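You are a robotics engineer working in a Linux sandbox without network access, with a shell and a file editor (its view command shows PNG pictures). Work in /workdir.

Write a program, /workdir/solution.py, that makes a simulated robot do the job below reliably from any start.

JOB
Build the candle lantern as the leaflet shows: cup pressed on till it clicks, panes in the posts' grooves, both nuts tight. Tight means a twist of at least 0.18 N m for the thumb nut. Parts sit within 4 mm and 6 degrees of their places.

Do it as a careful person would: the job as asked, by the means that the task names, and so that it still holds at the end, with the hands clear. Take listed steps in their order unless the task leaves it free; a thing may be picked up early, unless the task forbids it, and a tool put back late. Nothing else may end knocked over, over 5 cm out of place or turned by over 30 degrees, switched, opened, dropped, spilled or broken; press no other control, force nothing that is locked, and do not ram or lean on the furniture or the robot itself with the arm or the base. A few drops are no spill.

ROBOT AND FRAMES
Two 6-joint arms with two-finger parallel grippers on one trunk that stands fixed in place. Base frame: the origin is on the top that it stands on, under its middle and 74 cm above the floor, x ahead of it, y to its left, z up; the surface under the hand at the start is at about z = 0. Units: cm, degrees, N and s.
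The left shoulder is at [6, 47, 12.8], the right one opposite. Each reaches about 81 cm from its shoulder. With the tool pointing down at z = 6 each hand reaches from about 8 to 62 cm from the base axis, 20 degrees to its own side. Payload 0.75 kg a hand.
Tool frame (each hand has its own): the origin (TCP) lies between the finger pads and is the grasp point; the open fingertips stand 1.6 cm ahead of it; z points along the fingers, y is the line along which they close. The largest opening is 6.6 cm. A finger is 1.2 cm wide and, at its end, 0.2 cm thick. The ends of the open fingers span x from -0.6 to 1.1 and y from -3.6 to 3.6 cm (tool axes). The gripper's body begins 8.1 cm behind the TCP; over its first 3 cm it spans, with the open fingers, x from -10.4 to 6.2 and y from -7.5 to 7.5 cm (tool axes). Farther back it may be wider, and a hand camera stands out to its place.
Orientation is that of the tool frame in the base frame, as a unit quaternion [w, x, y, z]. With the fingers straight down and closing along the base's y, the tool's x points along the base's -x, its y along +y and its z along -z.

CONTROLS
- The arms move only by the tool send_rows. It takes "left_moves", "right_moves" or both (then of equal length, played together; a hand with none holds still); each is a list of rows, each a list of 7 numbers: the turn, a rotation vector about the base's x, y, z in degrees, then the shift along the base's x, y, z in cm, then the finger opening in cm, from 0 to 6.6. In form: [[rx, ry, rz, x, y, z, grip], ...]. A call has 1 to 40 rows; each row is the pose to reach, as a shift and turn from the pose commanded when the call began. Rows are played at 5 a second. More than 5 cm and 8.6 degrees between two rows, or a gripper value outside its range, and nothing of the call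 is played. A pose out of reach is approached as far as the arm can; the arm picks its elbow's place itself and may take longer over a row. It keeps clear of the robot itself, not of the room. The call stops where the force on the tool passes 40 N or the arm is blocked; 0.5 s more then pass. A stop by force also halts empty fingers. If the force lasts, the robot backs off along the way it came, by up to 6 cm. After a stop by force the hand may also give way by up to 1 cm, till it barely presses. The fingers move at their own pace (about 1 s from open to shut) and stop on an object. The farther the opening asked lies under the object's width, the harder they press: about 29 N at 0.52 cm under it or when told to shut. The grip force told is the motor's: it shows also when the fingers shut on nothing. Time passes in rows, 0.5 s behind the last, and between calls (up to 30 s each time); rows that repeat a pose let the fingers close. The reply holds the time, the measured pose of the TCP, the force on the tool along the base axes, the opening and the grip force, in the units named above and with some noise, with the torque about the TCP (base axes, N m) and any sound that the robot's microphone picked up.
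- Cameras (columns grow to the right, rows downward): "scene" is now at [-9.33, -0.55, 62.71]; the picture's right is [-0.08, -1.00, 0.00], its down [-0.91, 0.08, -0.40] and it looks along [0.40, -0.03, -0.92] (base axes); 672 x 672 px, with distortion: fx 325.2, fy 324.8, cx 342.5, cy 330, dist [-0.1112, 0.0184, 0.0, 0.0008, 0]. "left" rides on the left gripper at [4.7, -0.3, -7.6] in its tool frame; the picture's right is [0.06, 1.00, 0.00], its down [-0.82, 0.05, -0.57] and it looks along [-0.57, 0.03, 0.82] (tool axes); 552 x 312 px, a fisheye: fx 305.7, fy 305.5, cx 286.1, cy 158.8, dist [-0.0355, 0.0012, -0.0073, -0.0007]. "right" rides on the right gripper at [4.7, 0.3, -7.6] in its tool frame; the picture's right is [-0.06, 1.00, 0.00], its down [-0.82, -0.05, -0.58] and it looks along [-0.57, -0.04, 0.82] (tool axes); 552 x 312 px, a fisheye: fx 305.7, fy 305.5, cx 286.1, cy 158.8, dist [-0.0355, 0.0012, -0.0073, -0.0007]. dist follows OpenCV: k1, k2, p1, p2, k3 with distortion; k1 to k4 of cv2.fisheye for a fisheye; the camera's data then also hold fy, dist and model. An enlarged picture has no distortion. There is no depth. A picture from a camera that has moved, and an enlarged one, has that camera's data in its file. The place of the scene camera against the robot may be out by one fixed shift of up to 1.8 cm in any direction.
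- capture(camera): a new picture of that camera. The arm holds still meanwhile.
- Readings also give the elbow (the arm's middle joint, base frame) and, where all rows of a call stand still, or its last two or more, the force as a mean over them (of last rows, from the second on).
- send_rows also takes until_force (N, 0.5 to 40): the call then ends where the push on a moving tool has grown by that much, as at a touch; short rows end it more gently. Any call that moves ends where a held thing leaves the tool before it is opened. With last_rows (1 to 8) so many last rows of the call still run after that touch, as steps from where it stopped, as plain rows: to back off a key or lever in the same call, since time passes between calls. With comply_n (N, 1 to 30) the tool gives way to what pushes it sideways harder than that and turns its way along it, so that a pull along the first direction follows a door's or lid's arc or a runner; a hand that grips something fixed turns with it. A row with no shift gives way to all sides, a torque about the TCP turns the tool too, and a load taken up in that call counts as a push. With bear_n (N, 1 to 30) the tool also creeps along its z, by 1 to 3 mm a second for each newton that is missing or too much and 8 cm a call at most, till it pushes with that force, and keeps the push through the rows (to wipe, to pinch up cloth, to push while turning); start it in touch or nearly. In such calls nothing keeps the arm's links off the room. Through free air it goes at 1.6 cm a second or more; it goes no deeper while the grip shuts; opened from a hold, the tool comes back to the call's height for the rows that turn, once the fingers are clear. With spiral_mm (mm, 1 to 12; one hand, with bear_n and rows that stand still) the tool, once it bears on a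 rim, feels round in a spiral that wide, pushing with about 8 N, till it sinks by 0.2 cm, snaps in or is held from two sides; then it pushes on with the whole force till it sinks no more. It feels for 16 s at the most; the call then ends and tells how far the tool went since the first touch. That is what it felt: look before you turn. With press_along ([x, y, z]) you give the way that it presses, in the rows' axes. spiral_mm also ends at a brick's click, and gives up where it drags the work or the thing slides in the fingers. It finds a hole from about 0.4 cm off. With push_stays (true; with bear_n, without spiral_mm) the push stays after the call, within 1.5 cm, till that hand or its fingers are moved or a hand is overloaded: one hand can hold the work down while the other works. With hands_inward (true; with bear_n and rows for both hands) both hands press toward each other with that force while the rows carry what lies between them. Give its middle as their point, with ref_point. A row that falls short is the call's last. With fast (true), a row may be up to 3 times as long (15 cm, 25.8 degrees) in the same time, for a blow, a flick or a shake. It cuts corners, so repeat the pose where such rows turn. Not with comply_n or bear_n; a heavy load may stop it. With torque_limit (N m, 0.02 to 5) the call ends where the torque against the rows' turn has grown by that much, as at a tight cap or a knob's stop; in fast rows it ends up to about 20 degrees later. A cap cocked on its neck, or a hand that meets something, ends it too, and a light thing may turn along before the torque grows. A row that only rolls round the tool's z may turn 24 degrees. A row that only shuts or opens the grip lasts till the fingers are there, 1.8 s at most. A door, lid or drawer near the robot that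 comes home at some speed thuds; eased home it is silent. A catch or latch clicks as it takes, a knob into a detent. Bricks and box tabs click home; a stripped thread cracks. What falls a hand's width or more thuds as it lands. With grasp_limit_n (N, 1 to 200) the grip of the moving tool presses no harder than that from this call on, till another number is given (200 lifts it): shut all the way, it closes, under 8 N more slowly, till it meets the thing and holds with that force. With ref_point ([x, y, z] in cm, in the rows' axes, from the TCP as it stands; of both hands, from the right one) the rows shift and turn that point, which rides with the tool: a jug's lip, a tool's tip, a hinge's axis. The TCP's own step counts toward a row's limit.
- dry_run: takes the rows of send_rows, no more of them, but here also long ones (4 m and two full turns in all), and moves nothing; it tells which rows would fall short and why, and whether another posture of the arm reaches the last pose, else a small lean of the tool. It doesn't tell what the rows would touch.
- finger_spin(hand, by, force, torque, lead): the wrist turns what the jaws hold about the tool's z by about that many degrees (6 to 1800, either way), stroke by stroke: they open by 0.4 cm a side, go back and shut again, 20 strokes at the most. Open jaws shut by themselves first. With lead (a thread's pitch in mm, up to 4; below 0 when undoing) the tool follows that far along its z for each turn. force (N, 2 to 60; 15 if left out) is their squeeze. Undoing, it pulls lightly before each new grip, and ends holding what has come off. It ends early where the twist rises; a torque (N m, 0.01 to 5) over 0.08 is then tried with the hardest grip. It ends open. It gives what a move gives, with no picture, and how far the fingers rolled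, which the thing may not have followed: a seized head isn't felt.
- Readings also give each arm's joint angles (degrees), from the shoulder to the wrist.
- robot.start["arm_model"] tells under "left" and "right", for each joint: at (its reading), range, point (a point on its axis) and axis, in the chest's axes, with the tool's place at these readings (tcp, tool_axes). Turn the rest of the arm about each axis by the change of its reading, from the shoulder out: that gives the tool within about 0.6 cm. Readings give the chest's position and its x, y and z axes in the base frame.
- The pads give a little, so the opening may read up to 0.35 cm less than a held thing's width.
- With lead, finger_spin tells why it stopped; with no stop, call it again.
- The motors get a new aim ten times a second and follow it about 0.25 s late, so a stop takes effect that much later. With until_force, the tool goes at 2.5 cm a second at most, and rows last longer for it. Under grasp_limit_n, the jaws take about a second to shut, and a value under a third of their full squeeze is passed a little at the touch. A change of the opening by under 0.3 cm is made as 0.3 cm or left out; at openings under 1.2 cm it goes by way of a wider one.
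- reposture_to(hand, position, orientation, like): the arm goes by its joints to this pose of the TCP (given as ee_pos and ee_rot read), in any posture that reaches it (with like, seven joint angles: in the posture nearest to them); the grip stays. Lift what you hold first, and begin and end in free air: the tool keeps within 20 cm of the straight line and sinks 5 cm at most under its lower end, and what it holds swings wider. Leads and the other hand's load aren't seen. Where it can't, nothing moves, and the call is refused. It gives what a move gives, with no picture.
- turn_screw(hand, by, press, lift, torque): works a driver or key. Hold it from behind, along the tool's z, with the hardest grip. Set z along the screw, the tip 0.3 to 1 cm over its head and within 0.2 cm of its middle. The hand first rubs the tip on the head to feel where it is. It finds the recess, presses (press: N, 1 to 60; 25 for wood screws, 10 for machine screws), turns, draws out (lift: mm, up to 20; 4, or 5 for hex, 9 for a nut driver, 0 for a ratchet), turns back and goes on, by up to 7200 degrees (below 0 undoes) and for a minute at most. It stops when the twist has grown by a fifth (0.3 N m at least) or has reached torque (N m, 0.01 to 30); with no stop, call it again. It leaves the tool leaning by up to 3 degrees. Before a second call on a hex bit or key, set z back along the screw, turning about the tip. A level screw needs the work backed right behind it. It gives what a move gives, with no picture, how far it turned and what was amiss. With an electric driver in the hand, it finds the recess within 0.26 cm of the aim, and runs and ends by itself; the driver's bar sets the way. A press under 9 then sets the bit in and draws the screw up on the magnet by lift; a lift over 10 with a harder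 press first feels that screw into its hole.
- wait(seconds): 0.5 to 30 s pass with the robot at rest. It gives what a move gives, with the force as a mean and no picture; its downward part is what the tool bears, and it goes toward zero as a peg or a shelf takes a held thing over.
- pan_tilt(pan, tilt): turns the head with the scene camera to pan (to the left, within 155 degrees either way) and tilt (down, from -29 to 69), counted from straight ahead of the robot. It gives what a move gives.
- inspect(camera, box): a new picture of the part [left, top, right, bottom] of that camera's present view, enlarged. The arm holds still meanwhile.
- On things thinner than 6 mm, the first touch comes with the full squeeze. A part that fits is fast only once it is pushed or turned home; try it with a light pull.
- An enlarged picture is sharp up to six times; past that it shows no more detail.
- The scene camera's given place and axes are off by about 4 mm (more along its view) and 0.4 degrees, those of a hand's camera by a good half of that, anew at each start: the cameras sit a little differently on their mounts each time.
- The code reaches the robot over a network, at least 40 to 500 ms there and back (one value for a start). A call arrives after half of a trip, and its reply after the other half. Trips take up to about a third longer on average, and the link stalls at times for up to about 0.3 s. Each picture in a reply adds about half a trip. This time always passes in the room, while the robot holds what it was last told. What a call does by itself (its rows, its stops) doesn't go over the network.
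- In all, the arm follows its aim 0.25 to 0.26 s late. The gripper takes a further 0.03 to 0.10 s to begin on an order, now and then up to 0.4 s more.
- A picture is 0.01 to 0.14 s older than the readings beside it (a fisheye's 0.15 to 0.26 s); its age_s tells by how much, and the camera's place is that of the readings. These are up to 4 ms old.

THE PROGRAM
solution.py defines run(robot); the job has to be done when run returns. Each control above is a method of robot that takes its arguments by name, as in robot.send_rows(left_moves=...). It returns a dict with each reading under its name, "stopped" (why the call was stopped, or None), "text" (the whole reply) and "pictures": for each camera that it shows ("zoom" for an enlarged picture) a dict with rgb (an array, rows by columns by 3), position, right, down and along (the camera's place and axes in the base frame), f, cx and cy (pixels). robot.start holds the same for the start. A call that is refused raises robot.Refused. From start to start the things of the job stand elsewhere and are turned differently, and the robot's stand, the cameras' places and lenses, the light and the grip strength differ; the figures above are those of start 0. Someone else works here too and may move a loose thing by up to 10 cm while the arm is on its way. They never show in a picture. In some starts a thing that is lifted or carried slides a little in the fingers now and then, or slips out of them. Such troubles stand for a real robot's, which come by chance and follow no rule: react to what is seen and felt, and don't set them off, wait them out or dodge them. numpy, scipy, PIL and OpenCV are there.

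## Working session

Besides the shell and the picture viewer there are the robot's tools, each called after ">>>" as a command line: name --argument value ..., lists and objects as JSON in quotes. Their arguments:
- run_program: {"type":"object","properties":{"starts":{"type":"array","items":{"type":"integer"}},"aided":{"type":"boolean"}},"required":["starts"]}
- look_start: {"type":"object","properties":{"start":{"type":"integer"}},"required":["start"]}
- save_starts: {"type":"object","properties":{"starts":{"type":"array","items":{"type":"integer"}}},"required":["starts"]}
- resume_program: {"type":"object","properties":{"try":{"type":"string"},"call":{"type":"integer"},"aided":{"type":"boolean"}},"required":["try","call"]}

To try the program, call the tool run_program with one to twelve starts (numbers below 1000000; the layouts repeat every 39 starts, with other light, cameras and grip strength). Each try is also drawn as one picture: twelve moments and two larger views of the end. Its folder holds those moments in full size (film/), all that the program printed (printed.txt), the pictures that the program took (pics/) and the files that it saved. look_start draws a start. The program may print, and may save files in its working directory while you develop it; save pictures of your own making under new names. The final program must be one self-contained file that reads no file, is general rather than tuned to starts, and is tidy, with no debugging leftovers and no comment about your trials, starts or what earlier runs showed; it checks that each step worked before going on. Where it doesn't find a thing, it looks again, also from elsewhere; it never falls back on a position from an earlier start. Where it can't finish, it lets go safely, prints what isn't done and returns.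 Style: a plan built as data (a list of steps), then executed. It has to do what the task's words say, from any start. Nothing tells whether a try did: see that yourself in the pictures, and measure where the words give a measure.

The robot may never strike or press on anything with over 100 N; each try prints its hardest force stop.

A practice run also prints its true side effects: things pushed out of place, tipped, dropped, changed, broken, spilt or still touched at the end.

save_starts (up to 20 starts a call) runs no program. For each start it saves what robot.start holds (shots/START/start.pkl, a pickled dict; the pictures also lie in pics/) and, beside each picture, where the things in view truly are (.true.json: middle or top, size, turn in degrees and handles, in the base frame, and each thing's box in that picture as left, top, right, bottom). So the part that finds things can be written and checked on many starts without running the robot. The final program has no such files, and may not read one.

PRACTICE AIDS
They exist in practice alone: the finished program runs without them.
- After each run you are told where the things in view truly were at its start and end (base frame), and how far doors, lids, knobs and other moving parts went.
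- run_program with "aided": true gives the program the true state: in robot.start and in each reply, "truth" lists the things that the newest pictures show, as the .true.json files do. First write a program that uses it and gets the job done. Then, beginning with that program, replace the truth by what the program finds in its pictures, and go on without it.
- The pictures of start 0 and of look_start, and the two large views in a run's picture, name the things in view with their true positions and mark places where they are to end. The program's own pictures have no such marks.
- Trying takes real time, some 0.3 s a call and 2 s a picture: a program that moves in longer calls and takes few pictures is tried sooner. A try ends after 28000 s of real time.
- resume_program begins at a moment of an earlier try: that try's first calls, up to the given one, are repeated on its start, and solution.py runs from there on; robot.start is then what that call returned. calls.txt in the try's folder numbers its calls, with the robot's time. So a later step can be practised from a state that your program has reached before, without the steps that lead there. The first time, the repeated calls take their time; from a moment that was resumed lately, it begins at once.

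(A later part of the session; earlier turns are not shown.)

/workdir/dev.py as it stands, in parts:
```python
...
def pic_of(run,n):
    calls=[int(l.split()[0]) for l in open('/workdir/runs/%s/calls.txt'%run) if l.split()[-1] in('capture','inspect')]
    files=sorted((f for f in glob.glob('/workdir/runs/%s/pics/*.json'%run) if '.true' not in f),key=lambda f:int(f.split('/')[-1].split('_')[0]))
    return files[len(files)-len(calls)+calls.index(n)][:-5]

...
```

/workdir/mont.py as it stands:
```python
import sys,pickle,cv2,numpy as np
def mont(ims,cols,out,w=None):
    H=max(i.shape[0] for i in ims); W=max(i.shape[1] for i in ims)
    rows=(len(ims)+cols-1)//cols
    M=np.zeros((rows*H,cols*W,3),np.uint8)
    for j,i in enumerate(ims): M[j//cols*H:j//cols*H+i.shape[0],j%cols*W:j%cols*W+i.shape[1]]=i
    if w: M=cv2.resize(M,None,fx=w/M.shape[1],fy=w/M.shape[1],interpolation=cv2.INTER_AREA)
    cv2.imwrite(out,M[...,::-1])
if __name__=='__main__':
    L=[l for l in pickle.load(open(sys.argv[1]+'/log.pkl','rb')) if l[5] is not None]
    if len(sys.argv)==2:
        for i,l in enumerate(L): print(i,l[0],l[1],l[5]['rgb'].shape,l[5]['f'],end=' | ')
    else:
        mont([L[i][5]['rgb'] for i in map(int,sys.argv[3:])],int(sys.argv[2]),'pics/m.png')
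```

>>> run_program --starts '[140,141,142,143,144,145,146,147,148,149,150,151]' --aided true

```text
start 140: the program ran to its end; ended at 1738 s after 1037 calls; force stops 0; side effects: none; picture: runs/063_start140/film.png
truly, at the start (base frame, cm): lantern base middle [42.9, 11.5, 9.5], turned -158.0 degrees; beeswax candle middle [27.6, -33.9, 3.5], turned 71.0 degrees; corner post middle [47.5, 45.4, 8.5], turned -90.0 degrees; glass pane middle [45.5, -9.4, 7.0], turned 0.0 degrees; corner post middle [47.5, 39.8, 8.5], turned 0.0 degrees; glass pane middle [45.5, -14.4, 7.0], turned 0.0 degrees; corner post middle [47.5, 34.2, 8.5], turned -90.0 degrees; glass pane middle [45.5, -19.6, 7.0], turned 0.0 degrees; corner post middle [47.5, 28.6, 8.5], turned 180.0 degrees; glass pane middle [45.5, -24.4, 7.0], turned 0.0 degrees; top frame middle [25.3, 38.4, 0.8], turned 73.0 degrees; copper hood middle [29.3, -23.6, 2.8], turned 143.0 degrees; strap handle middle [27.8, -3.9, 3.8], turned -176.0 degrees; candle cup middle [18.4, 13.6, 1.7], turned -92.0 degrees; thumb nut middle [32.8, -14.2, 0.8], turned 159.0 degrees; thumb nut middle [12.7, -3.7, 0.8], turned 47.0 degrees
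truly, at the end (base frame, cm): lantern base middle [16.6, -4.4, 9.5], turned -142.0 degrees; beeswax candle middle [16.7, -4.5, 7.1], turned 147.0 degrees; corner post middle [23.4, -5.3, 8.7], turned 128.0 degrees; glass pane middle [12.7, -7.3, 8.7], turned 128.0 degrees; corner post middle [15.8, -11.2, 8.7], turned 39.0 degrees; glass pane middle [19.6, -8.2, 8.7], turned 37.0 degrees; corner post middle [9.9, -3.6, 8.7], turned -52.0 degrees; glass pane middle [13.7, -0.6, 8.7], turned 38.0 degrees; corner post middle [17.5, 2.3, 8.7], turned -143.0 degrees; glass pane middle [20.4, -1.5, 8.7], turned 128.0 degrees; top frame middle [16.6, -4.5, 16.0], turned -142.0 degrees; copper hood middle [16.7, -4.6, 18.8], turned 128.0 degrees; strap handle middle [16.6, -4.4, 20.6], turned -142.0 degrees; candle cup middle [16.6, -4.4, 3.9], turned -24.0 degrees; thumb nut middle [23.4, 0.8, 17.9], turned 135.0 degrees; thumb nut middle [9.9, -9.6, 17.9], turned -97.0 degrees
put the top frame on: a move was cut short
set nut 2 on its rod: the nut is not where it was
finished True

start 141: the program ran to its end; ended at 2766 s after 1504 calls; force stops 0; side effects: none; picture: runs/063_start141/film.png
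truly, at the start (base frame, cm): lantern base middle [30.2, 12.6, 9.5], turned -90.0 degrees; beeswax candle middle [32.2, -1.1, 3.5], turned -125.0 degrees; corner post middle [47.5, 45.4, 8.5], turned -90.0 degrees; glass pane middle [45.5, -9.4, 7.0], turned 0.0 degrees; corner post middle [47.5, 39.8, 8.5], turned 0.0 degrees; glass pane middle [45.5, -14.4, 7.0], turned 0.0 degrees; corner post middle [47.5, 34.2, 8.5], turned -90.0 degrees; glass pane middle [45.5, -19.6, 7.0], turned 0.0 degrees; corner post middle [47.5, 28.6, 8.5], turned 180.0 degrees; glass pane middle [45.5, -24.4, 7.0], turned 0.0 degrees; top frame middle [31.0, 40.3, 0.8], turned 94.0 degrees; copper hood middle [16.6, -12.4, 2.8], turned 131.0 degrees; strap handle middle [42.8, -34.9, 3.8], turned -148.0 degrees; candle cup middle [16.6, 6.2, 1.7], turned 15.0 degrees; thumb nut middle [42.2, -3.5, 0.8], turned 139.0 degrees; thumb nut middle [56.3, -11.9, 0.8], turned 144.0 degrees
truly, at the end (base frame, cm): lantern base middle [20.2, -5.2, 9.5], turned -146.0 degrees; beeswax candle middle [20.1, -5.2, 7.1], turned -121.0 degrees; corner post middle [21.4, 1.5, 8.7], turned -145.0 degrees; glass pane middle [16.2, -8.0, 8.7], turned 124.0 degrees; corner post middle [18.9, -11.9, 8.7], turned 35.0 degrees; glass pane middle [22.9, -9.1, 8.7], turned 35.0 degrees; corner post middle [13.5, -4.0, 8.7], turned -56.0 degrees; glass pane middle [17.4, -1.2, 8.7], turned 35.0 degrees; corner post middle [26.9, -6.4, 8.7], turned 125.0 degrees; glass pane middle [24.2, -2.5, 8.7], turned 125.0 degrees; top frame middle [20.2, -5.1, 16.1], turned 34.0 degrees; copper hood middle [20.2, -5.1, 18.9], turned -145.0 degrees; strap handle middle [38.5, 6.0, 3.8], turned 23.0 degrees;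 candle cup middle [20.2, -5.2, 3.9], turned -27.0 degrees; thumb nut middle [13.2, -10.0, 17.9], turned -41.0 degrees; thumb nut middle [27.2, -0.4, 17.5], turned -34.0 degrees
set nut 1 on its rod: the nut does not go in
set nut 1 on its rod: the nut does not go in
set nut 2 on its rod: no nut is to be seen
set nut 2 on its rod: no nut is to be seen
set nut 2 on its rod: no nut is to be seen
set nut 2 on its rod: no nut is to be seen
set nut 2 on its rod: no nut is to be seen
tighten the nuts: the nut 2 does not get tight
check the lantern: the lantern does not look right
check the lantern: the nut 2 does not sit right
finished False

start 142: the program ran to its end; ended at 1825 s after 956 calls; force stops 0; side effects: none; picture: runs/063_start142/film.png
truly, at the start (base frame, cm): lantern base middle [34.0, 2.0, 9.5], turned -179.0 degrees; beeswax candle middle [15.5, -30.6, 3.5], turned -93.0 degrees; corner post middle [37.5, 35.4, 8.5], turned -90.0 degrees; glass pane middle [35.5, -19.4, 7.0], turned 0.0 degrees; corner post middle [37.5, 29.8, 8.5], turned 0.0 degrees; glass pane middle [35.5, -24.4, 7.0], turned 0.0 degrees; corner post middle [37.5, 24.2, 8.5], turned -90.0 degrees; glass pane middle [35.5, -29.6, 7.0], turned 0.0 degrees; corner post middle [37.5, 18.6, 8.5], turned 180.0 degrees; glass pane middle [35.5, -34.4, 7.0], turned 0.0 degrees; top frame middle [6.8, 21.0, 0.8], turned 137.0 degrees; copper hood middle [2.6, -29.9, 2.8], turned -44.0 degrees; strap handle middle [27.4, -45.4, 3.8], turned 127.0 degrees; candle cup middle [10.9, 1.9, 1.7], turned 97.0 degrees; thumb nut middle [42.7, -8.2, 0.8], turned -166.0 degrees; thumb nut middle [20.8, -22.4, 0.8], turned 127.0 degrees
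truly, at the end (base frame, cm): lantern base middle [16.3, -5.3, 9.5], turned -136.0 degrees; beeswax candle middle [16.3, -5.3, 7.1], turned -95.0 degrees; corner post middle [23.1, -5.5, 8.7], turned 134.0 degrees; glass pane middle [12.8, -8.7, 8.7], turned 134.0 degrees; corner post middle [16.2, -12.1, 8.7], turned 44.0 degrees; glass pane middle [19.8, -8.8, 8.7], turned 44.0 degrees; corner post middle [9.5, -5.2, 8.7], turned -46.0 degrees; glass pane middle [13.1, -1.8, 8.7], turned 44.0 degrees; corner post middle [16.5, 1.4, 8.7], turned -136.0 degrees; glass pane middle [19.8, -2.0, 8.7], turned 134.0 degrees; top frame middle [16.3, -5.3, 16.0], turned 43.0 degrees; copper hood middle [16.1, -3.8, 19.6], turned -158.0 degrees; strap handle middle [16.4, -5.3, 20.6], turned -136.0 degrees; candle cup middle [16.3, -5.3, 3.9], turned 132.0 degrees; thumb nut middle [22.5, 0.5, 17.9], turned 142.0 degrees; thumb nut middle [10.2, -11.2, 17.9], turned -160.0 degrees
press the cup on: the cup is not where it was
put the top frame on: a move was cut short
check the lantern: the pane 4 does not sit right
check the lantern: the pane 4 does not sit right
finished False

start 143: the program ran to its end; ended at 2026 s after 1125 calls; force stops 0; side effects: none; picture: runs/063_start143/film.png
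truly, at the start (base frame, cm): lantern base middle [40.7, 8.5, 9.5], turned -86.0 degrees; beeswax candle middle [20.6, 16.8, 3.5], turned 34.0 degrees; corner post middle [47.5, 45.4, 8.5], turned -90.0 degrees; glass pane middle [45.5, -9.4, 7.0], turned 0.0 degrees; corner post middle [47.5, 39.8, 8.5], turned 0.0 degrees; glass pane middle [45.5, -14.4, 7.0], turned 0.0 degrees; corner post middle [47.5, 34.2, 8.5], turned -90.0 degrees; glass pane middle [45.5, -19.6, 7.0], turned 0.0 degrees; corner post middle [47.5, 28.6, 8.5], turned 180.0 degrees; glass pane middle [45.5, -24.4, 7.0], turned 0.0 degrees; top frame middle [33.5, 48.3, 0.8], turned 13.0 degrees; copper hood middle [30.9, -22.1, 2.8], turned 83.0 degrees; strap handle middle [48.6, -32.5, 3.8], turned -156.0 degrees; candle cup middle [37.3, 25.4, 1.7], turned -113.0 degrees; thumb nut middle [52.8, 6.5, 0.8], turned -91.0 degrees; thumb nut middle [29.5, 11.9, 0.8], turned 159.0 degrees
truly, at the end (base frame, cm): lantern base middle [16.2, -5.5, 9.5], turned -137.0 degrees; beeswax candle middle [16.2, -5.5, 7.1], turned 3.0 degrees; corner post middle [16.5, 1.3, 8.7], turned -137.0 degrees; glass pane middle [12.7, -8.8, 8.7], turned 133.0 degrees; corner post middle [15.9, -12.3, 8.7], turned 42.0 degrees; glass pane middle [19.5, -9.0, 8.7], turned 43.0 degrees; corner post middle [9.4, -5.2, 8.7], turned -48.0 degrees; glass pane middle [12.9, -2.0, 8.7], turned 43.0 degrees; corner post middle [23.0, -5.7, 8.7], turned 133.0 degrees; glass pane middle [19.8, -2.2, 8.7], turned -47.0 degrees; top frame middle [16.2, -5.5, 16.0], turned -137.0 degrees; copper hood middle [16.2, -5.4, 18.8], turned 133.0 degrees; strap handle middle [16.1, -5.4, 20.6], turned -137.0 degrees; candle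 cup middle [16.2, -5.5, 3.9], turned -85.0 degrees; thumb nut middle [9.9, -11.2, 17.9], turned 25.0 degrees; thumb nut middle [22.4, 0.3, 17.9], turned 62.0 degrees
put the hood in: the hood is not where it was
finished True

start 144: the program ran to its end; ended at 658 s after 342 calls; force stops 0; side effects: none; picture: runs/063_start144/film.png
truly, at the start (base frame, cm): lantern base middle [45.2, 7.1, 9.5], turned -77.0 degrees; beeswax candle middle [32.6, 17.2, 3.5], turned -64.0 degrees; corner post middle [47.5, 45.4, 8.5], turned -90.0 degrees; glass pane middle [45.5, -9.4, 7.0], turned 0.0 degrees; corner post middle [47.5, 39.8, 8.5], turned 0.0 degrees; glass pane middle [45.5, -14.4, 7.0], turned 0.0 degrees; corner post middle [47.5, 34.2, 8.5], turned -90.0 degrees; glass pane middle [45.5, -19.6, 7.0], turned 0.0 degrees; corner post middle [47.5, 28.6, 8.5], turned 180.0 degrees; glass pane middle [45.5, -24.4, 7.0], turned 0.0 degrees; top frame middle [35.2, 32.0, 0.8], turned -87.0 degrees; copper hood middle [18.0, -16.4, 2.8], turned 80.0 degrees; strap handle middle [35.7, -25.5, 3.8], turned -89.0 degrees; candle cup middle [29.0, 9.4, 1.7], turned 27.0 degrees; thumb nut middle [28.1, -23.2, 0.8], turned 129.0 degrees; thumb nut middle [9.2, -20.0, 0.8], turned 143.0 degrees
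truly, at the end (base frame, cm): lantern base middle [45.2, 7.1, 9.5], turned -77.0 degrees; beeswax candle middle [32.6, 17.2, 3.5], turned -64.0 degrees; corner post middle [47.5, 45.4, 8.5], turned -90.0 degrees; glass pane middle [45.5, -9.4, 7.0], turned 0.0 degrees; corner post middle [47.5, 39.8, 8.5], turned 0.0 degrees; glass pane middle [45.5, -14.4, 7.0], turned 0.0 degrees; corner post middle [47.5, 34.2, 8.5], turned -90.0 degrees; glass pane middle [45.5, -19.6, 7.0], turned 0.0 degrees; corner post middle [47.5, 28.6, 8.5], turned 180.0 degrees; glass pane middle [45.5, -24.4, 7.0], turned 0.0 degrees; top frame middle [35.2, 32.0, 0.8], turned -87.0 degrees; copper hood middle [18.0, -16.4, 2.8], turned 80.0 degrees; strap handle middle [35.7, -25.5, 3.8], turned -89.0 degrees; candle cup middle [29.2, 9.4, 1.7], turned 22.0 degrees; thumb nut middle [28.1, -23.2, 0.8], turned 129.0 degrees; thumb nut middle [9.2, -20.0, 0.8], turned 143.0 degrees
press the cup on: the cup or the base is not where it should be
press the cup on: the cup or the base is not where it should be
press the cup on: the cup or the base is not where it should be
press the cup on: no base is to be seen
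press the cup on: the cup or the base is not where it should be
press the cup on: the cup or the base is not where it should be
press the cup on: the cup or the base is not where it should be
press the cup on: the cup or the base is not where it should be
press the cup on: the cup or the base is not where it should be
press the cup on: the cup or the base is not where it should be
not done: press the cup on

start 145: the program ran to its end; ended at 1030 s after 651 calls; force stops 0; side effects: none; picture: runs/063_start145/film.png
truly, at the start (base frame, cm): lantern base middle [42.6, 6.7, 9.5], turned -111.0 degrees; beeswax candle middle [29.9, 5.5, 3.5], turned -91.0 degrees; corner post middle [47.5, 45.4, 8.5], turned -90.0 degrees; glass pane middle [45.5, -9.4, 7.0], turned 0.0 degrees; corner post middle [47.5, 39.8, 8.5], turned 0.0 degrees; glass pane middle [45.5, -14.4, 7.0], turned 0.0 degrees; corner post middle [47.5, 34.2, 8.5], turned -90.0 degrees; glass pane middle [45.5, -19.6, 7.0], turned 0.0 degrees; corner post middle [47.5, 28.6, 8.5], turned 180.0 degrees; glass pane middle [45.5, -24.4, 7.0], turned 0.0 degrees; top frame middle [27.4, 41.3, 0.8], turned 0.0 degrees; copper hood middle [15.9, -31.0, 2.8], turned 110.0 degrees; strap handle middle [32.3, -21.9, 3.8], turned 79.0 degrees; candle cup middle [15.8, 4.8, 1.7], turned -93.0 degrees; thumb nut middle [15.9, -15.2, 0.8], turned -8.0 degrees; thumb nut middle [38.7, -38.4, 0.8], turned 27.0 degrees
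truly, at the end (base frame, cm): lantern base middle [19.8, -5.4, 9.5], turned -117.0 degrees; beeswax candle middle [19.9, -5.4, 7.1], turned -102.0 degrees; corner post middle [26.3, -3.4, 8.7], turned 153.0 degrees; glass pane middle [45.5, -9.4, 7.0], turned 0.0 degrees; corner post middle [22.2, -12.1, 8.8], turned 63.0 degrees; glass pane middle [20.7, -10.3, 6.5], turned -41.0 degrees; corner post middle [13.3, -7.5, 8.7], turned -27.0 degrees; glass pane middle [15.6, -3.2, 8.7], turned 63.0 degrees; corner post middle [17.7, 1.1, 8.7], turned -119.0 degrees; glass pane middle [22.1, -1.2, 8.7], turned 152.0 degrees; top frame middle [27.4, 41.3, 0.8], turned 0.0 degrees; copper hood middle [15.9, -31.0, 2.8], turned 110.0 degrees; strap handle middle [32.3, -21.9, 3.8], turned 79.0 degrees; candle cup middle [19.8, -5.4, 3.9], turned -89.0 degrees; thumb nut middle [8.6, -22.1, 0.8], turned 8.0 degrees; thumb nut middle [38.7, -38.4, 0.8], turned 27.0 degrees
slide pane 3 in: the pane does not go in
slide pane 3 in: the pane or the base is not where it should be
slide pane 3 in: the pane is not where it was
slide pane 3 in: the pane is not where it was
slide pane 3 in: the pane is not where it was
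slide pane 3 in: the pane is not where it was
slide pane 3 in: the pane is not where it was
slide pane 3 in: the pane is not where it was
slide pane 3 in: the pane is not where it was
slide pane 3 in: the pane is not where it was
not done: slide pane 3 in

start 146: the program ran to its end; ended at 1920 s after 1091 calls; force stops 0; side effects: none; picture: runs/063_start146/film.png
truly, at the start (base frame, cm): lantern base middle [45.0, 6.4, 9.5], turned -77.0 degrees; beeswax candle middle [25.5, -23.7, 3.5], turned 45.0 degrees; corner post middle [47.5, 45.4, 8.5], turned -90.0 degrees; glass pane middle [45.5, -9.4, 7.0], turned 0.0 degrees; corner post middle [47.5, 39.8, 8.5], turned 0.0 degrees; glass pane middle [45.5, -14.4, 7.0], turned 0.0 degrees; corner post middle [47.5, 34.2, 8.5], turned -90.0 degrees; glass pane middle [45.5, -19.6, 7.0], turned 0.0 degrees; corner post middle [47.5, 28.6, 8.5], turned 180.0 degrees; glass pane middle [45.5, -24.4, 7.0], turned 0.0 degrees; top frame middle [31.6, 42.1, 0.8], turned 9.0 degrees; copper hood middle [31.8, -12.9, 2.8], turned 178.0 degrees; strap handle middle [43.5, -39.1, 3.8], turned -113.0 degrees; candle cup middle [20.7, -4.8, 1.7], turned 31.0 degrees; thumb nut middle [35.4, -26.6, 0.8], turned 168.0 degrees; thumb nut middle [13.6, -17.9, 0.8], turned -1.0 degrees
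truly, at the end (base frame, cm): lantern base middle [15.7, -5.5, 9.5], turned -138.0 degrees; beeswax candle middle [15.7, -5.4, 7.1], turned -3.0 degrees; corner post middle [8.9, -5.1, 8.7], turned -48.0 degrees; glass pane middle [12.2, -8.6, 8.7], turned -47.0 degrees; corner post middle [16.1, 1.4, 8.7], turned -137.0 degrees; glass pane middle [19.0, -8.9, 8.7], turned 43.0 degrees; corner post middle [22.5, -5.7, 8.7], turned 133.0 degrees; glass pane middle [12.6, -1.8, 8.7], turned 43.0 degrees; corner post middle [15.4, -12.2, 8.7], turned 42.0 degrees; glass pane middle [19.3, -2.1, 8.7], turned 133.0 degrees; top frame middle [15.7, -5.3, 16.0], turned -138.0 degrees; copper hood middle [15.7, -5.3, 18.8], turned -138.0 degrees; strap handle middle [15.7, -5.5, 20.6], turned -137.0 degrees; candle cup middle [15.7, -5.5, 3.9], turned -61.0 degrees; thumb nut middle [22.0, 0.3, 17.9], turned -146.0 degrees; thumb nut middle [9.5, -11.2, 17.9], turned -77.0 degrees
set nut 1 on its rod: a move was cut short
finished True

start 147: the program ran to its end; ended at 1879 s after 1057 calls; force stops 0; side effects: none; picture: runs/063_start147/film.png
truly, at the start (base frame, cm): lantern base middle [43.6, -0.7, 9.5], turned -126.0 degrees; beeswax candle middle [18.9, -33.8, 3.5], turned 70.0 degrees; corner post middle [47.5, 35.4, 8.5], turned -90.0 degrees; glass pane middle [45.5, -19.4, 7.0], turned 0.0 degrees; corner post middle [47.5, 29.8, 8.5], turned 0.0 degrees; glass pane middle [45.5, -24.4, 7.0], turned 0.0 degrees; corner post middle [47.5, 24.2, 8.5], turned -90.0 degrees; glass pane middle [45.5, -29.6, 7.0], turned 0.0 degrees; corner post middle [47.5, 18.6, 8.5], turned 180.0 degrees; glass pane middle [45.5, -34.4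, 7.0], turned 0.0 degrees; top frame middle [18.8, 27.9, 0.8], turned -62.0 degrees; copper hood middle [22.9, -10.1, 2.8], turned -152.0 degrees; strap handle middle [36.2, -29.7, 3.8], turned -93.0 degrees; candle cup middle [15.0, 3.0, 1.7], turned 114.0 degrees; thumb nut middle [7.0, -11.0, 0.8], turned 146.0 degrees; thumb nut middle [27.8, -26.2, 0.8], turned 131.0 degrees
truly, at the end (base frame, cm): lantern base middle [19.4, -6.5, 9.5], turned -153.0 degrees; beeswax candle middle [19.5, -6.5, 7.1], turned 52.0 degrees; corner post middle [25.8, -8.6, 8.7], turned 116.0 degrees; glass pane middle [15.1, -8.6, 8.7], turned 116.0 degrees; corner post middle [17.2, -13.0, 8.7], turned 27.0 degrees; glass pane middle [21.5, -10.8, 8.7], turned 27.0 degrees; corner post middle [12.9, -4.3, 8.7], turned -64.0 degrees; glass pane middle [17.3, -2.1, 8.7], turned 27.0 degrees; corner post middle [21.6, 0.0, 8.7], turned -153.0 degrees; glass pane middle [23.8, -4.4, 8.7], turned 117.0 degrees; top frame middle [19.5, -6.5, 16.0], turned -153.0 degrees; copper hood middle [19.4, -6.6, 18.8], turned -63.0 degrees; strap handle middle [19.4, -6.5, 20.6], turned -154.0 degrees; candle cup middle [19.4, -6.5, 3.9], turned 80.0 degrees; thumb nut middle [11.8, -10.3, 17.9], turned 152.0 degrees; thumb nut middle [27.0, -2.7, 17.9], turned 151.0 degrees
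slide pane 1 in: the nut is not where it was
finished True

start 148: the program ran to its end; ended at 757 s after 363 calls; force stops 0; side effects: none; picture: runs/063_start148/film.png
truly, at the start (base frame, cm): lantern base middle [34.9, -0.9, 9.5], turned 16.0 degrees; beeswax candle middle [25.8, -18.2, 3.5], turned -67.0 degrees; corner post middle [42.5, 30.4, 8.5], turned -90.0 degrees; glass pane middle [40.5, -24.4, 7.0], turned 0.0 degrees; corner post middle [42.5, 24.8, 8.5], turned 0.0 degrees; glass pane middle [40.5, -29.4, 7.0], turned 0.0 degrees; corner post middle [42.5, 19.2, 8.5], turned -90.0 degrees; glass pane middle [40.5, -34.6, 7.0], turned 0.0 degrees; corner post middle [42.5, 13.6, 8.5], turned 180.0 degrees; glass pane middle [40.5, -39.4, 7.0], turned 0.0 degrees; top frame middle [15.9, 30.4, 0.8], turned 8.0 degrees; copper hood middle [40.9, -17.0, 2.8], turned 171.0 degrees; strap handle middle [52.8, -48.1, 3.8], turned -169.0 degrees; candle cup middle [13.5, -13.7, 1.7], turned 33.0 degrees; thumb nut middle [21.4, -24.2, 0.8], turned -105.0 degrees; thumb nut middle [27.2, -41.3, 0.8], turned -110.0 degrees
truly, at the end (base frame, cm): lantern base middle [15.7, -5.9, 9.5], turned 44.0 degrees; beeswax candle middle [15.8, -5.8, 7.1], turned -23.0 degrees; corner post middle [22.5, -6.0, 8.7], turned 134.0 degrees; glass pane middle [40.5, -24.4, 7.0], turned 0.0 degrees; corner post middle [15.6, -12.7, 8.7], turned 45.0 degrees; glass pane middle [40.5, -29.4, 7.0], turned 0.0 degrees; corner post middle [8.9, -5.8, 8.7], turned -47.0 degrees; glass pane middle [40.5, -34.6, 7.0], turned 0.0 degrees; corner post middle [15.8, 0.9, 8.7], turned -135.0 degrees; glass pane middle [40.5, -39.4, 7.0],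 turned 0.0 degrees; top frame middle [15.9, 30.4, 0.8], turned 8.0 degrees; copper hood middle [40.9, -17.0, 2.8], turned 171.0 degrees; strap handle middle [52.8, -48.1, 3.8], turned -169.0 degrees; candle cup middle [15.7, -5.9, 3.9], turned 47.0 degrees; thumb nut middle [21.4, -24.2, 0.8], turned -105.0 degrees; thumb nut middle [27.2, -41.3, 0.8], turned -110.0 degrees
slide pane 1 in: the pane is not where it was
slide pane 1 in: the pane is not where it was
slide pane 1 in: the pane is not where it was
slide pane 1 in: the pane is not where it was
slide pane 1 in: the pane is not where it was
slide pane 1 in: the pane is not where it was
slide pane 1 in: the pane is not where it was
slide pane 1 in: the pane is not where it was
slide pane 1 in: the pane is not where it was
slide pane 1 in: the pane is not where it was
not done: slide pane 1 in

start 149: the program ran to its end; ended at 666 s after 357 calls; force stops 0; side effects: none; picture: runs/063_start149/film.png
truly, at the start (base frame, cm): lantern base middle [33.8, 12.9, 9.5], turned -80.0 degrees; beeswax candle middle [29.3, -2.4, 3.5], turned -146.0 degrees; corner post middle [42.5, 45.4, 8.5], turned -90.0 degrees; glass pane middle [40.5, -9.4, 7.0], turned 0.0 degrees; corner post middle [42.5, 39.8, 8.5], turned 0.0 degrees; glass pane middle [40.5, -14.4, 7.0], turned 0.0 degrees; corner post middle [42.5, 34.2, 8.5], turned -90.0 degrees; glass pane middle [40.5, -19.6, 7.0], turned 0.0 degrees; corner post middle [42.5, 28.6, 8.5], turned 180.0 degrees; glass pane middle [40.5, -24.4, 7.0], turned 0.0 degrees; top frame middle [12.5, 23.5, 0.8], turned -174.0 degrees; copper hood middle [48.7, 10.7, 2.8], turned -177.0 degrees; strap handle middle [11.3, -32.0, 3.8], turned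 7.0 degrees; candle cup middle [51.5, 27.3, 1.7], turned -13.0 degrees; thumb nut middle [10.5, -14.6, 0.8], turned 154.0 degrees; thumb nut middle [37.2, -36.0, 0.8], turned 65.0 degrees
truly, at the end (base frame, cm): lantern base middle [33.8, 12.9, 9.5], turned -80.0 degrees; beeswax candle middle [29.3, -2.4, 3.5], turned -146.0 degrees; corner post middle [42.5, 45.4, 8.5], turned -90.0 degrees; glass pane middle [40.5, -9.4, 7.0], turned 0.0 degrees; corner post middle [42.5, 39.8, 8.5], turned 0.0 degrees; glass pane middle [40.5, -14.4, 7.0], turned 0.0 degrees; corner post middle [42.5, 34.2, 8.5], turned -90.0 degrees; glass pane middle [40.5, -19.6, 7.0], turned 0.0 degrees; corner post middle [42.5, 28.6, 8.5], turned 180.0 degrees; glass pane middle [40.5, -24.4, 7.0], turned 0.0 degrees; top frame middle [12.5, 23.5, 0.8], turned -174.0 degrees; copper hood middle [48.7, 10.7, 2.8], turned -177.0 degrees; strap handle middle [11.3, -32.0, 3.8], turned 7.0 degrees; candle cup middle [51.5, 27.3, 1.7], turned -13.0 degrees; thumb nut middle [10.5, -14.6, 0.8], turned 154.0 degrees; thumb nut middle [37.2, -36.0, 0.8], turned 65.0 degrees
press the cup on: no cup is to be seen
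press the cup on: no cup is to be seen
press the cup on: no cup is to be seen
press the cup on: no cup is to be seen
press the cup on: no cup is to be seen
press the cup on: no cup is to be seen
press the cup on: no cup is to be seen
press the cup on: no cup is to be seen
press the cup on: no cup is to be seen
press the cup on: no cup is to be seen
not done: press the cup on

start 150: the program ran to its end; ended at 1739 s after 1060 calls; force stops 0; side effects: none; picture: runs/063_start150/film.png
truly, at the start (base frame, cm): lantern base middle [39.9, 2.8, 9.5], turned 163.0 degrees; beeswax candle middle [7.8, -21.0, 3.5], turned -12.0 degrees; corner post middle [42.5, 40.4, 8.5], turned -90.0 degrees; glass pane middle [40.5, -14.4, 7.0], turned 0.0 degrees; corner post middle [42.5, 34.8, 8.5], turned 0.0 degrees; glass pane middle [40.5, -19.4, 7.0], turned 0.0 degrees; corner post middle [42.5, 29.2, 8.5], turned -90.0 degrees; glass pane middle [40.5, -24.6, 7.0], turned 0.0 degrees; corner post middle [42.5, 23.6, 8.5], turned 180.0 degrees; glass pane middle [40.5, -29.4, 7.0], turned 0.0 degrees; top frame middle [16.8, 30.8, 0.8], turned -159.0 degrees; copper hood middle [13.4, -12.4, 2.8], turned 100.0 degrees; strap handle middle [12.6, -32.1, 3.8], turned 2.0 degrees; candle cup middle [21.7, 14.0, 1.7], turned 171.0 degrees; thumb nut middle [14.6, -4.8, 0.8], turned -96.0 degrees; thumb nut middle [21.3, -2.0, 0.8], turned -100.0 degrees
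truly, at the end (base frame, cm): lantern base middle [16.1, -5.3, 9.5], turned -138.0 degrees; beeswax candle middle [16.1, -5.3, 7.1], turned 59.0 degrees; corner post middle [22.9, -5.7, 8.7], turned 132.0 degrees; glass pane middle [12.4, -8.5, 8.7], turned 132.0 degrees; corner post middle [15.7, -12.1, 8.7], turned 43.0 degrees; glass pane middle [19.3, -8.8, 8.7], turned 41.0 degrees; corner post middle [9.3, -5.0, 8.7], turned -49.0 degrees; glass pane middle [12.9, -1.7, 8.7], turned 42.0 degrees; corner post middle [16.4, 1.5, 8.7], turned -139.0 degrees; glass pane middle [19.6, -2.2, 8.7], turned 132.0 degrees; top frame middle [16.0, -5.4, 16.0], turned 41.0 degrees; copper hood middle [16.0, -5.3, 18.8], turned 41.0 degrees; strap handle middle [16.1, -5.2, 20.6], turned 42.0 degrees; candle cup middle [16.1, -5.3, 3.9], turned -99.0 degrees; thumb nut middle [9.7, -11.0, 17.9], turned 39.0 degrees; thumb nut middle [22.4, 0.3, 17.9], turned -12.0 degrees
finished True

start 151: the program ran to its end; ended at 1125 s after 592 calls; force stops 0; side effects: none; picture: runs/063_start151/film.png
truly, at the start (base frame, cm): lantern base middle [46.2, 10.2, 9.5], turned -51.0 degrees; beeswax candle middle [23.5, 8.7, 3.5], turned -170.0 degrees; corner post middle [47.5, 45.4, 8.5], turned -90.0 degrees; glass pane middle [45.5, -9.4, 7.0], turned 0.0 degrees; corner post middle [47.5, 39.8, 8.5], turned 0.0 degrees; glass pane middle [45.5, -14.4, 7.0], turned 0.0 degrees; corner post middle [47.5, 34.2, 8.5], turned -90.0 degrees; glass pane middle [45.5, -19.6, 7.0], turned 0.0 degrees; corner post middle [47.5, 28.6, 8.5], turned 180.0 degrees; glass pane middle [45.5, -24.4, 7.0], turned 0.0 degrees; top frame middle [28.5, 32.6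, 0.8], turned -173.0 degrees; copper hood middle [27.6, -3.6, 2.8], turned -152.0 degrees; strap handle middle [24.5, -35.6, 3.8], turned -89.0 degrees; candle cup middle [28.4, 18.3, 1.7], turned -140.0 degrees; thumb nut middle [36.7, -13.7, 0.8], turned -131.0 degrees; thumb nut middle [19.0, -31.0, 0.8], turned -37.0 degrees
truly, at the end (base frame, cm): lantern base middle [19.1, -5.8, 9.5], turned 61.0 degrees; beeswax candle middle [19.1, -5.8, 7.1], turned -4.0 degrees; corner post middle [25.6, -3.9, 8.7], turned 151.0 degrees; glass pane middle [45.5, -9.4, 7.0], turned 0.0 degrees; corner post middle [21.0, -12.4, 8.7], turned 61.0 degrees; glass pane middle [20.0, -9.6, 6.4], turned 135.0 degrees; corner post middle [12.6, -7.7, 8.7], turned -29.0 degrees; glass pane middle [14.9, -3.4, 8.7], turned 61.0 degrees; corner post middle [17.2, 0.7, 8.7], turned -120.0 degrees; glass pane middle [21.4, -1.5, 8.7], turned 151.0 degrees; top frame middle [28.5, 32.6, 0.8], turned -173.0 degrees; copper hood middle [34.2, -31.1, 2.8], turned 25.0 degrees; strap handle middle [24.5, -35.6, 3.8], turned -89.0 degrees; candle cup middle [19.1, -5.8, 3.9], turned 13.0 degrees; thumb nut middle [36.7, -13.7, 0.8], turned -131.0 degrees; thumb nut middle [19.0, -31.0, 0.8], turned -37.0 degrees
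slide pane 3 in: the pane or the base is not where it should be
slide pane 3 in: the pane is not where it was
slide pane 3 in: the pane is not where it was
slide pane 3 in: the pane is not where it was
slide pane 3 in: the pane is not where it was
slide pane 3 in: the fingers missed the pane
slide pane 3 in: the pane is not where it was
slide pane 3 in: the pane is not where it was
slide pane 3 in: the fingers missed the pane
slide pane 3 in: the pane is not where it was
not done: slide pane 3 in
```

```bash
cd /workdir; grep -v "^\[[0-9]* [0-9]*s\] still" runs/063_start144/log.txt | cut -c1-230 | head -90
```

```text
[0 0s] ===== clear the view  cpu 0 rss 89 20:09
[5 7s] ===== find the parts  cpu 1 rss 131 20:09
[6 7s] frame 0 0.9 0.62 [45.67  5.99] -75.0
[6 7s] frame 0 0.82 0.71 [45.74  5.98] -77.0
[6 7s] frame 0 0.73 0.68 [45.74  6.04] -76.0
[6 7s] pane rack 0 0.84 0.65 [ 45.78 -18.38] 0.0
[6 7s] pane rack 0 0.83 0.43 [ 44.81 -18.11] -10.0
[6 7s] pane rack 0 0.68 0.43 [ 45.28 -18.16] 7.0
[6 7s] pane rack 0 0.67 0.48 [ 44.89 -17.9 ] -6.0
[6 7s] pane rack 0 0.65 0.64 [ 45.81 -18.28] 1.0
[6 7s] pane rack 0 0.65 0.64 [ 45.7  -18.38] -0.0
[8 7s] hood 0 1.0 0.89 [ 18.12 -17.86] -10.0
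[9 7s]    close hood 0 0.8 [ 18.1  -17.87]
[9 7s] strap 0 0.73 0.86 [ 35.8  -26.94] -88.0
[10 7s]    close strap 0 0.66 [ 35.9 -27. ]
[10 7s] cup 0 0.98 0.75 [28.93  7.8 ] -0.0
[10 7s] cup 0 0.82 0.65 [28.69  7.74] 0.0
[11 7s]    close cup 0 0.68 [28.88  7.79]
[12 7s]    close cup 0 0.68 [28.88  7.8 ]
[12 7s] candle 0 0.96 0.9 [32.51 15.63] 0.0
[13 7s]    close candle 0 0.84 [32.49 15.6 ]
[13 7s] nut 0 1.0 0.93 [  9.36 -21.58] -0.0
[14 7s]    close nut 0 0.84 [  9.36 -21.59]
[14 7s] nut 0 0.98 0.93 [ 28.3  -24.75] -0.0
[15 7s]    close nut 0 0.81 [ 28.3  -24.72]
[16 7s] ===== learn the arms' errors  cpu 11 rss 204 20:10
[18 25s] look l OK frame 0.67/243 | hand [ 0.41 -1.28 -0.93  2.08 -0.14 -0.07] | frame [-0.  0.  0. -0. -0. -0.] 0.2s
[20 29s] look l OK frame 0.71/217 | hand [ 0.06  0.01  0.16  0.3   0.2  -0.07] | frame [ 0.   -0.   -0.   -0.   -0.    0.01] 0.2s
[22 36s] look l OK frame 0.69/226 | hand [-0.07  0.02  0.06 -0.11 -0.26  0.02] | frame [ 0.01 -0.   -0.    0.    0.   -0.01] 0.2s
[24 40s] look l OK frame 0.71/208 | hand [-0.01 -0.01 -0.    0.04 -0.1   0.02] | frame [-0.  0.  0. -0.  0. -0.] 0.2s
[26 46s] look l OK pane r 0.63/111 | hand [-0.03 -0.03  0.15 -0.22 -0.1  -0.12] | pane rack [ 0.    0.01 -0.   -0.   -0.    0.02] 0.2s
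[28 51s] look l OK pane r 0.52/93 | hand [-0.05 -0.07  0.07 -0.06  0.09 -0.1 ] | pane rack [ 0.01  0.01 -0.   -0.    0.    0.  ] 0.2s
[31 61s] look r OK pane r 0.73/111 | hand [-0.06 -1.07  0.37  1.1   1.15 -2.37] | pane rack [-0.  0. -0. -0. -0. -0.] 0.2s
[33 65s] look r OK pane r 0.66/111 | hand [ 0.12 -0.26 -0.34  0.83 -0.61  0.41] | pane rack [-0.   -0.    0.   -0.    0.   -0.01] 0.1s
[35 71s] look r OK pane r 0.73/117 | hand [-0.06 -0.01 -0.05  0.05  0.13  0.07] | pane rack [ 0.   -0.    0.    0.    0.   -0.01] 0.2s
[37 76s] look r OK pane r 0.61/107 | hand [-0.01  0.07  0.01  0.22  0.06  0.02] | pane rack [ 0.   -0.02  0.    0.   -0.    0.  ] 0.1s
[39 83s] look r OK frame 0.67/216 | hand [ 0.17  0.07 -0.3  -0.6   0.27  0.01] | frame [-0.01  0.    0.   -0.   -0.   -0.01] 0.2s
[41 87s] look r OK frame 0.68/213 | hand [ 0.02 -0.02 -0.09  0.11 -0.01 -0.04] | frame [-0.01 -0.    0.   -0.    0.    0.01] 0.1s
[41 87s] ===== find the hidden parts  cpu 14 rss 204 20:11
[51 111s] base 0 0.45 0.45 [45.52  4.82] -78.0
[51 111s] post rack 0 0.51 0.66 [ 66.67 -28.19] 65.0
[51 111s] ===== press the cup on  cpu 17 rss 204 20:11
[51 111s]    map frame (45.31 7.07 0.00 y-76.7 l0.0)
[51 111s]    map base (45.52 4.82 -0.00 y-77.7 l0.0)
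[51 111s]    map post rack (66.67 -28.19 -0.00 y65.3 l0.0)
[51 111s]    map pane rack (45.45 -17.05 -0.00 y0.5 l0.0)
[51 111s]    map hood (17.97 -16.49 -0.00 y-9.8 l0.0)
[51 111s]    map strap (35.76 -25.62 0.00 y-88.2 l0.0)
[51 111s]    map cup (28.74 9.17 -0.00 y-0.0 l0.0)
[51 111s]    map candle (32.36 16.98 -0.20 y-0.0 l0.0)
[51 111s]    map nut (9.23 -20.21 -0.00 y-0.0 l0.0)
[51 111s]    map nut (28.17 -23.34 -0.00 y-0.0 l0.0)
[51 111s]    map post (74.31 -31.69 2.00 y65.3 l0.0)
[51 111s]    map post (69.22 -29.36 2.00 y65.3 l0.0)
[51 111s]    map post (64.13 -27.02 2.00 y65.3 l0.0)
[51 111s]    map post (59.04 -24.68 2.00 y65.3 l0.0)
[51 111s]    map pane (45.52 -24.55 0.50 y0.5 l0.0)
[51 111s]    map pane (45.48 -19.55 0.50 y0.5 l0.0)
[51 111s]    map pane (45.43 -14.55 0.50 y0.5 l0.0)
[51 111s]    map pane (45.39 -9.55 0.50 y0.5 l0.0)
[51 111s] WAY cup left 1.3
[54 121s] look l OK cup 0.59/127 | hand [ 0.01 -0.07  0.2   0.02  0.1  -0.08] | cup [ 0.17  0.13 -0.   -0.   -0.    0.  ] 0.1s
[56 123s] look l OK cup 0.71/161 | hand [ 0.01  0.01  0.18  0.06 -0.   -0.07] | cup [-0.06 -0.06 -0.   -0.    0.    0.  ] 0.2s
[67 141s] INHAND cup sunk -0.09 [-0.08  0.02 -0.01  0.05  0.59 -0.58] 0.64
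[70 146s] look l FAIL cup 0.68/257 base 0.18/479 | hand [0. 0. 0. 0. 0. 0.] | cup [0. 0. 0. 0. 0. 0.] | base [0. 0. 0. 0. 0. 0.] 0.5s
[70 146s] look - FAIL base 0.45/460 | hand  | base [0. 0. 0. 0. 0. 0.] 0.3s
[70 146s] look l FAIL cup 0.68/257 base 0.18/479 | hand [0. 0. 0. 0. 0. 0.] | cup [0. 0. 0. 0. 0. 0.] | base [0. 0. 0. 0. 0. 0.] 0.2s
[70 146s] look - FAIL base 0.45/460 | hand  | base [0. 0. 0. 0. 0. 0.] 0.1s
[70 146s] PRINT press the cup on: the cup or the base is not where it should be
[77 158s] INHAND cup sunk -0.12 [ 0.04  0.01 -0.04 -0.21  0.2  -0.56] 0.63
[80 162s] look l FAIL cup 0.68/257 base 0.21/499 | hand [0. 0. 0. 0. 0. 0.] | cup [0. 0. 0. 0. 0. 0.] | base [0. 0. 0. 0. 0. 0.] 0.5s
[80 162s] look - FAIL base 0.43/484 | hand  | base [0. 0. 0. 0. 0. 0.] 0.3s
[80 162s] look l FAIL cup 0.68/257 base 0.21/499 | hand [0. 0. 0. 0. 0. 0.] | cup [0. 0. 0. 0. 0. 0.] | base [0. 0. 0. 0. 0. 0.] 0.3s
[80 162s] look - FAIL base 0.43/484 | hand  | base [0. 0. 0. 0. 0. 0.] 0.1s
[80 162s] PRINT press the cup on: the cup or the base is not where it should be
[84 169s] INHAND cup sunk -0.10 [-0.03 -0.    0.02 -0.03 -0.32 -0.63] 0.65
[87 173s] look l FAIL cup 0.71/257 base 0.20/522 | hand [0. 0. 0. 0. 0. 0.] | cup [0. 0. 0. 0. 0. 0.] | base [0. 0. 0. 0. 0. 0.] 0.5s
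[87 173s] look - FAIL base 0.46/509 | hand  | base [0. 0. 0. 0. 0. 0.] 0.4s
[87 173s] look l FAIL cup 0.71/257 base 0.20/522 | hand [0. 0. 0. 0. 0. 0.] | cup [0. 0. 0. 0. 0. 0.] | base [0. 0. 0. 0. 0. 0.] 0.3s
[87 173s] look - FAIL base 0.46/509 | hand  | base [0. 0. 0. 0. 0. 0.] 0.2s
[87 173s] PRINT press the cup on: the cup or the base is not where it should be
[91 180s] INHAND cup sunk -0.07 [-0.04 -0.    0.04  0.02 -0.21 -0.11] 0.7
[112 221s] post rack 0 0.48 0.44 [50.25 -0.53] 31.0
[129 257s] post rack 0 0.49 0.59 [49.95  1.61] 12.0
[129 257s] post rack 0 0.47 0.5 [50.2  -0.58] 31.0
[136 271s] PRINT press the cup on: no base is to be seen
[148 296s] post rack 0 0.59 0.55 [ 68.58 -29.81] 66.0
[148 296s] post rack 0 0.48 0.58 [49.89  1.54] 12.0
[148 296s] post rack 0 0.47 0.48 [50.21 -1.14] 31.0
[165 332s] base 0 0.46 0.49 [45.58  4.7 ] -78.0
```

```bash
cd /workdir; ls runs/063_start144/pics | head -20; python3 -c "
from dev import *
import cv2
f=pic_of('063_start144',6); print(f)
a=cv2.imread(f+'.png')[...,::-1]
g=pic_of('063_start149',6)
b=cv2.imread(g+'.png')[...,::-1]
mont([a,b],2,'o.jpg')
"
```

```text
000_left.json
000_left.png
000_right.json
000_right.png
000_scene.json
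000_scene.png
002_left.json
002_left.png
003_right.json
003_right.png
006_scene.json
006_scene.png
007_scene.json
007_scene.png
008_zoom.json
008_zoom.png
009_zoom.json
009_zoom.png
011_zoom.json
011_zoom.png
/workdir/runs/063_start144/pics/007_scene
```

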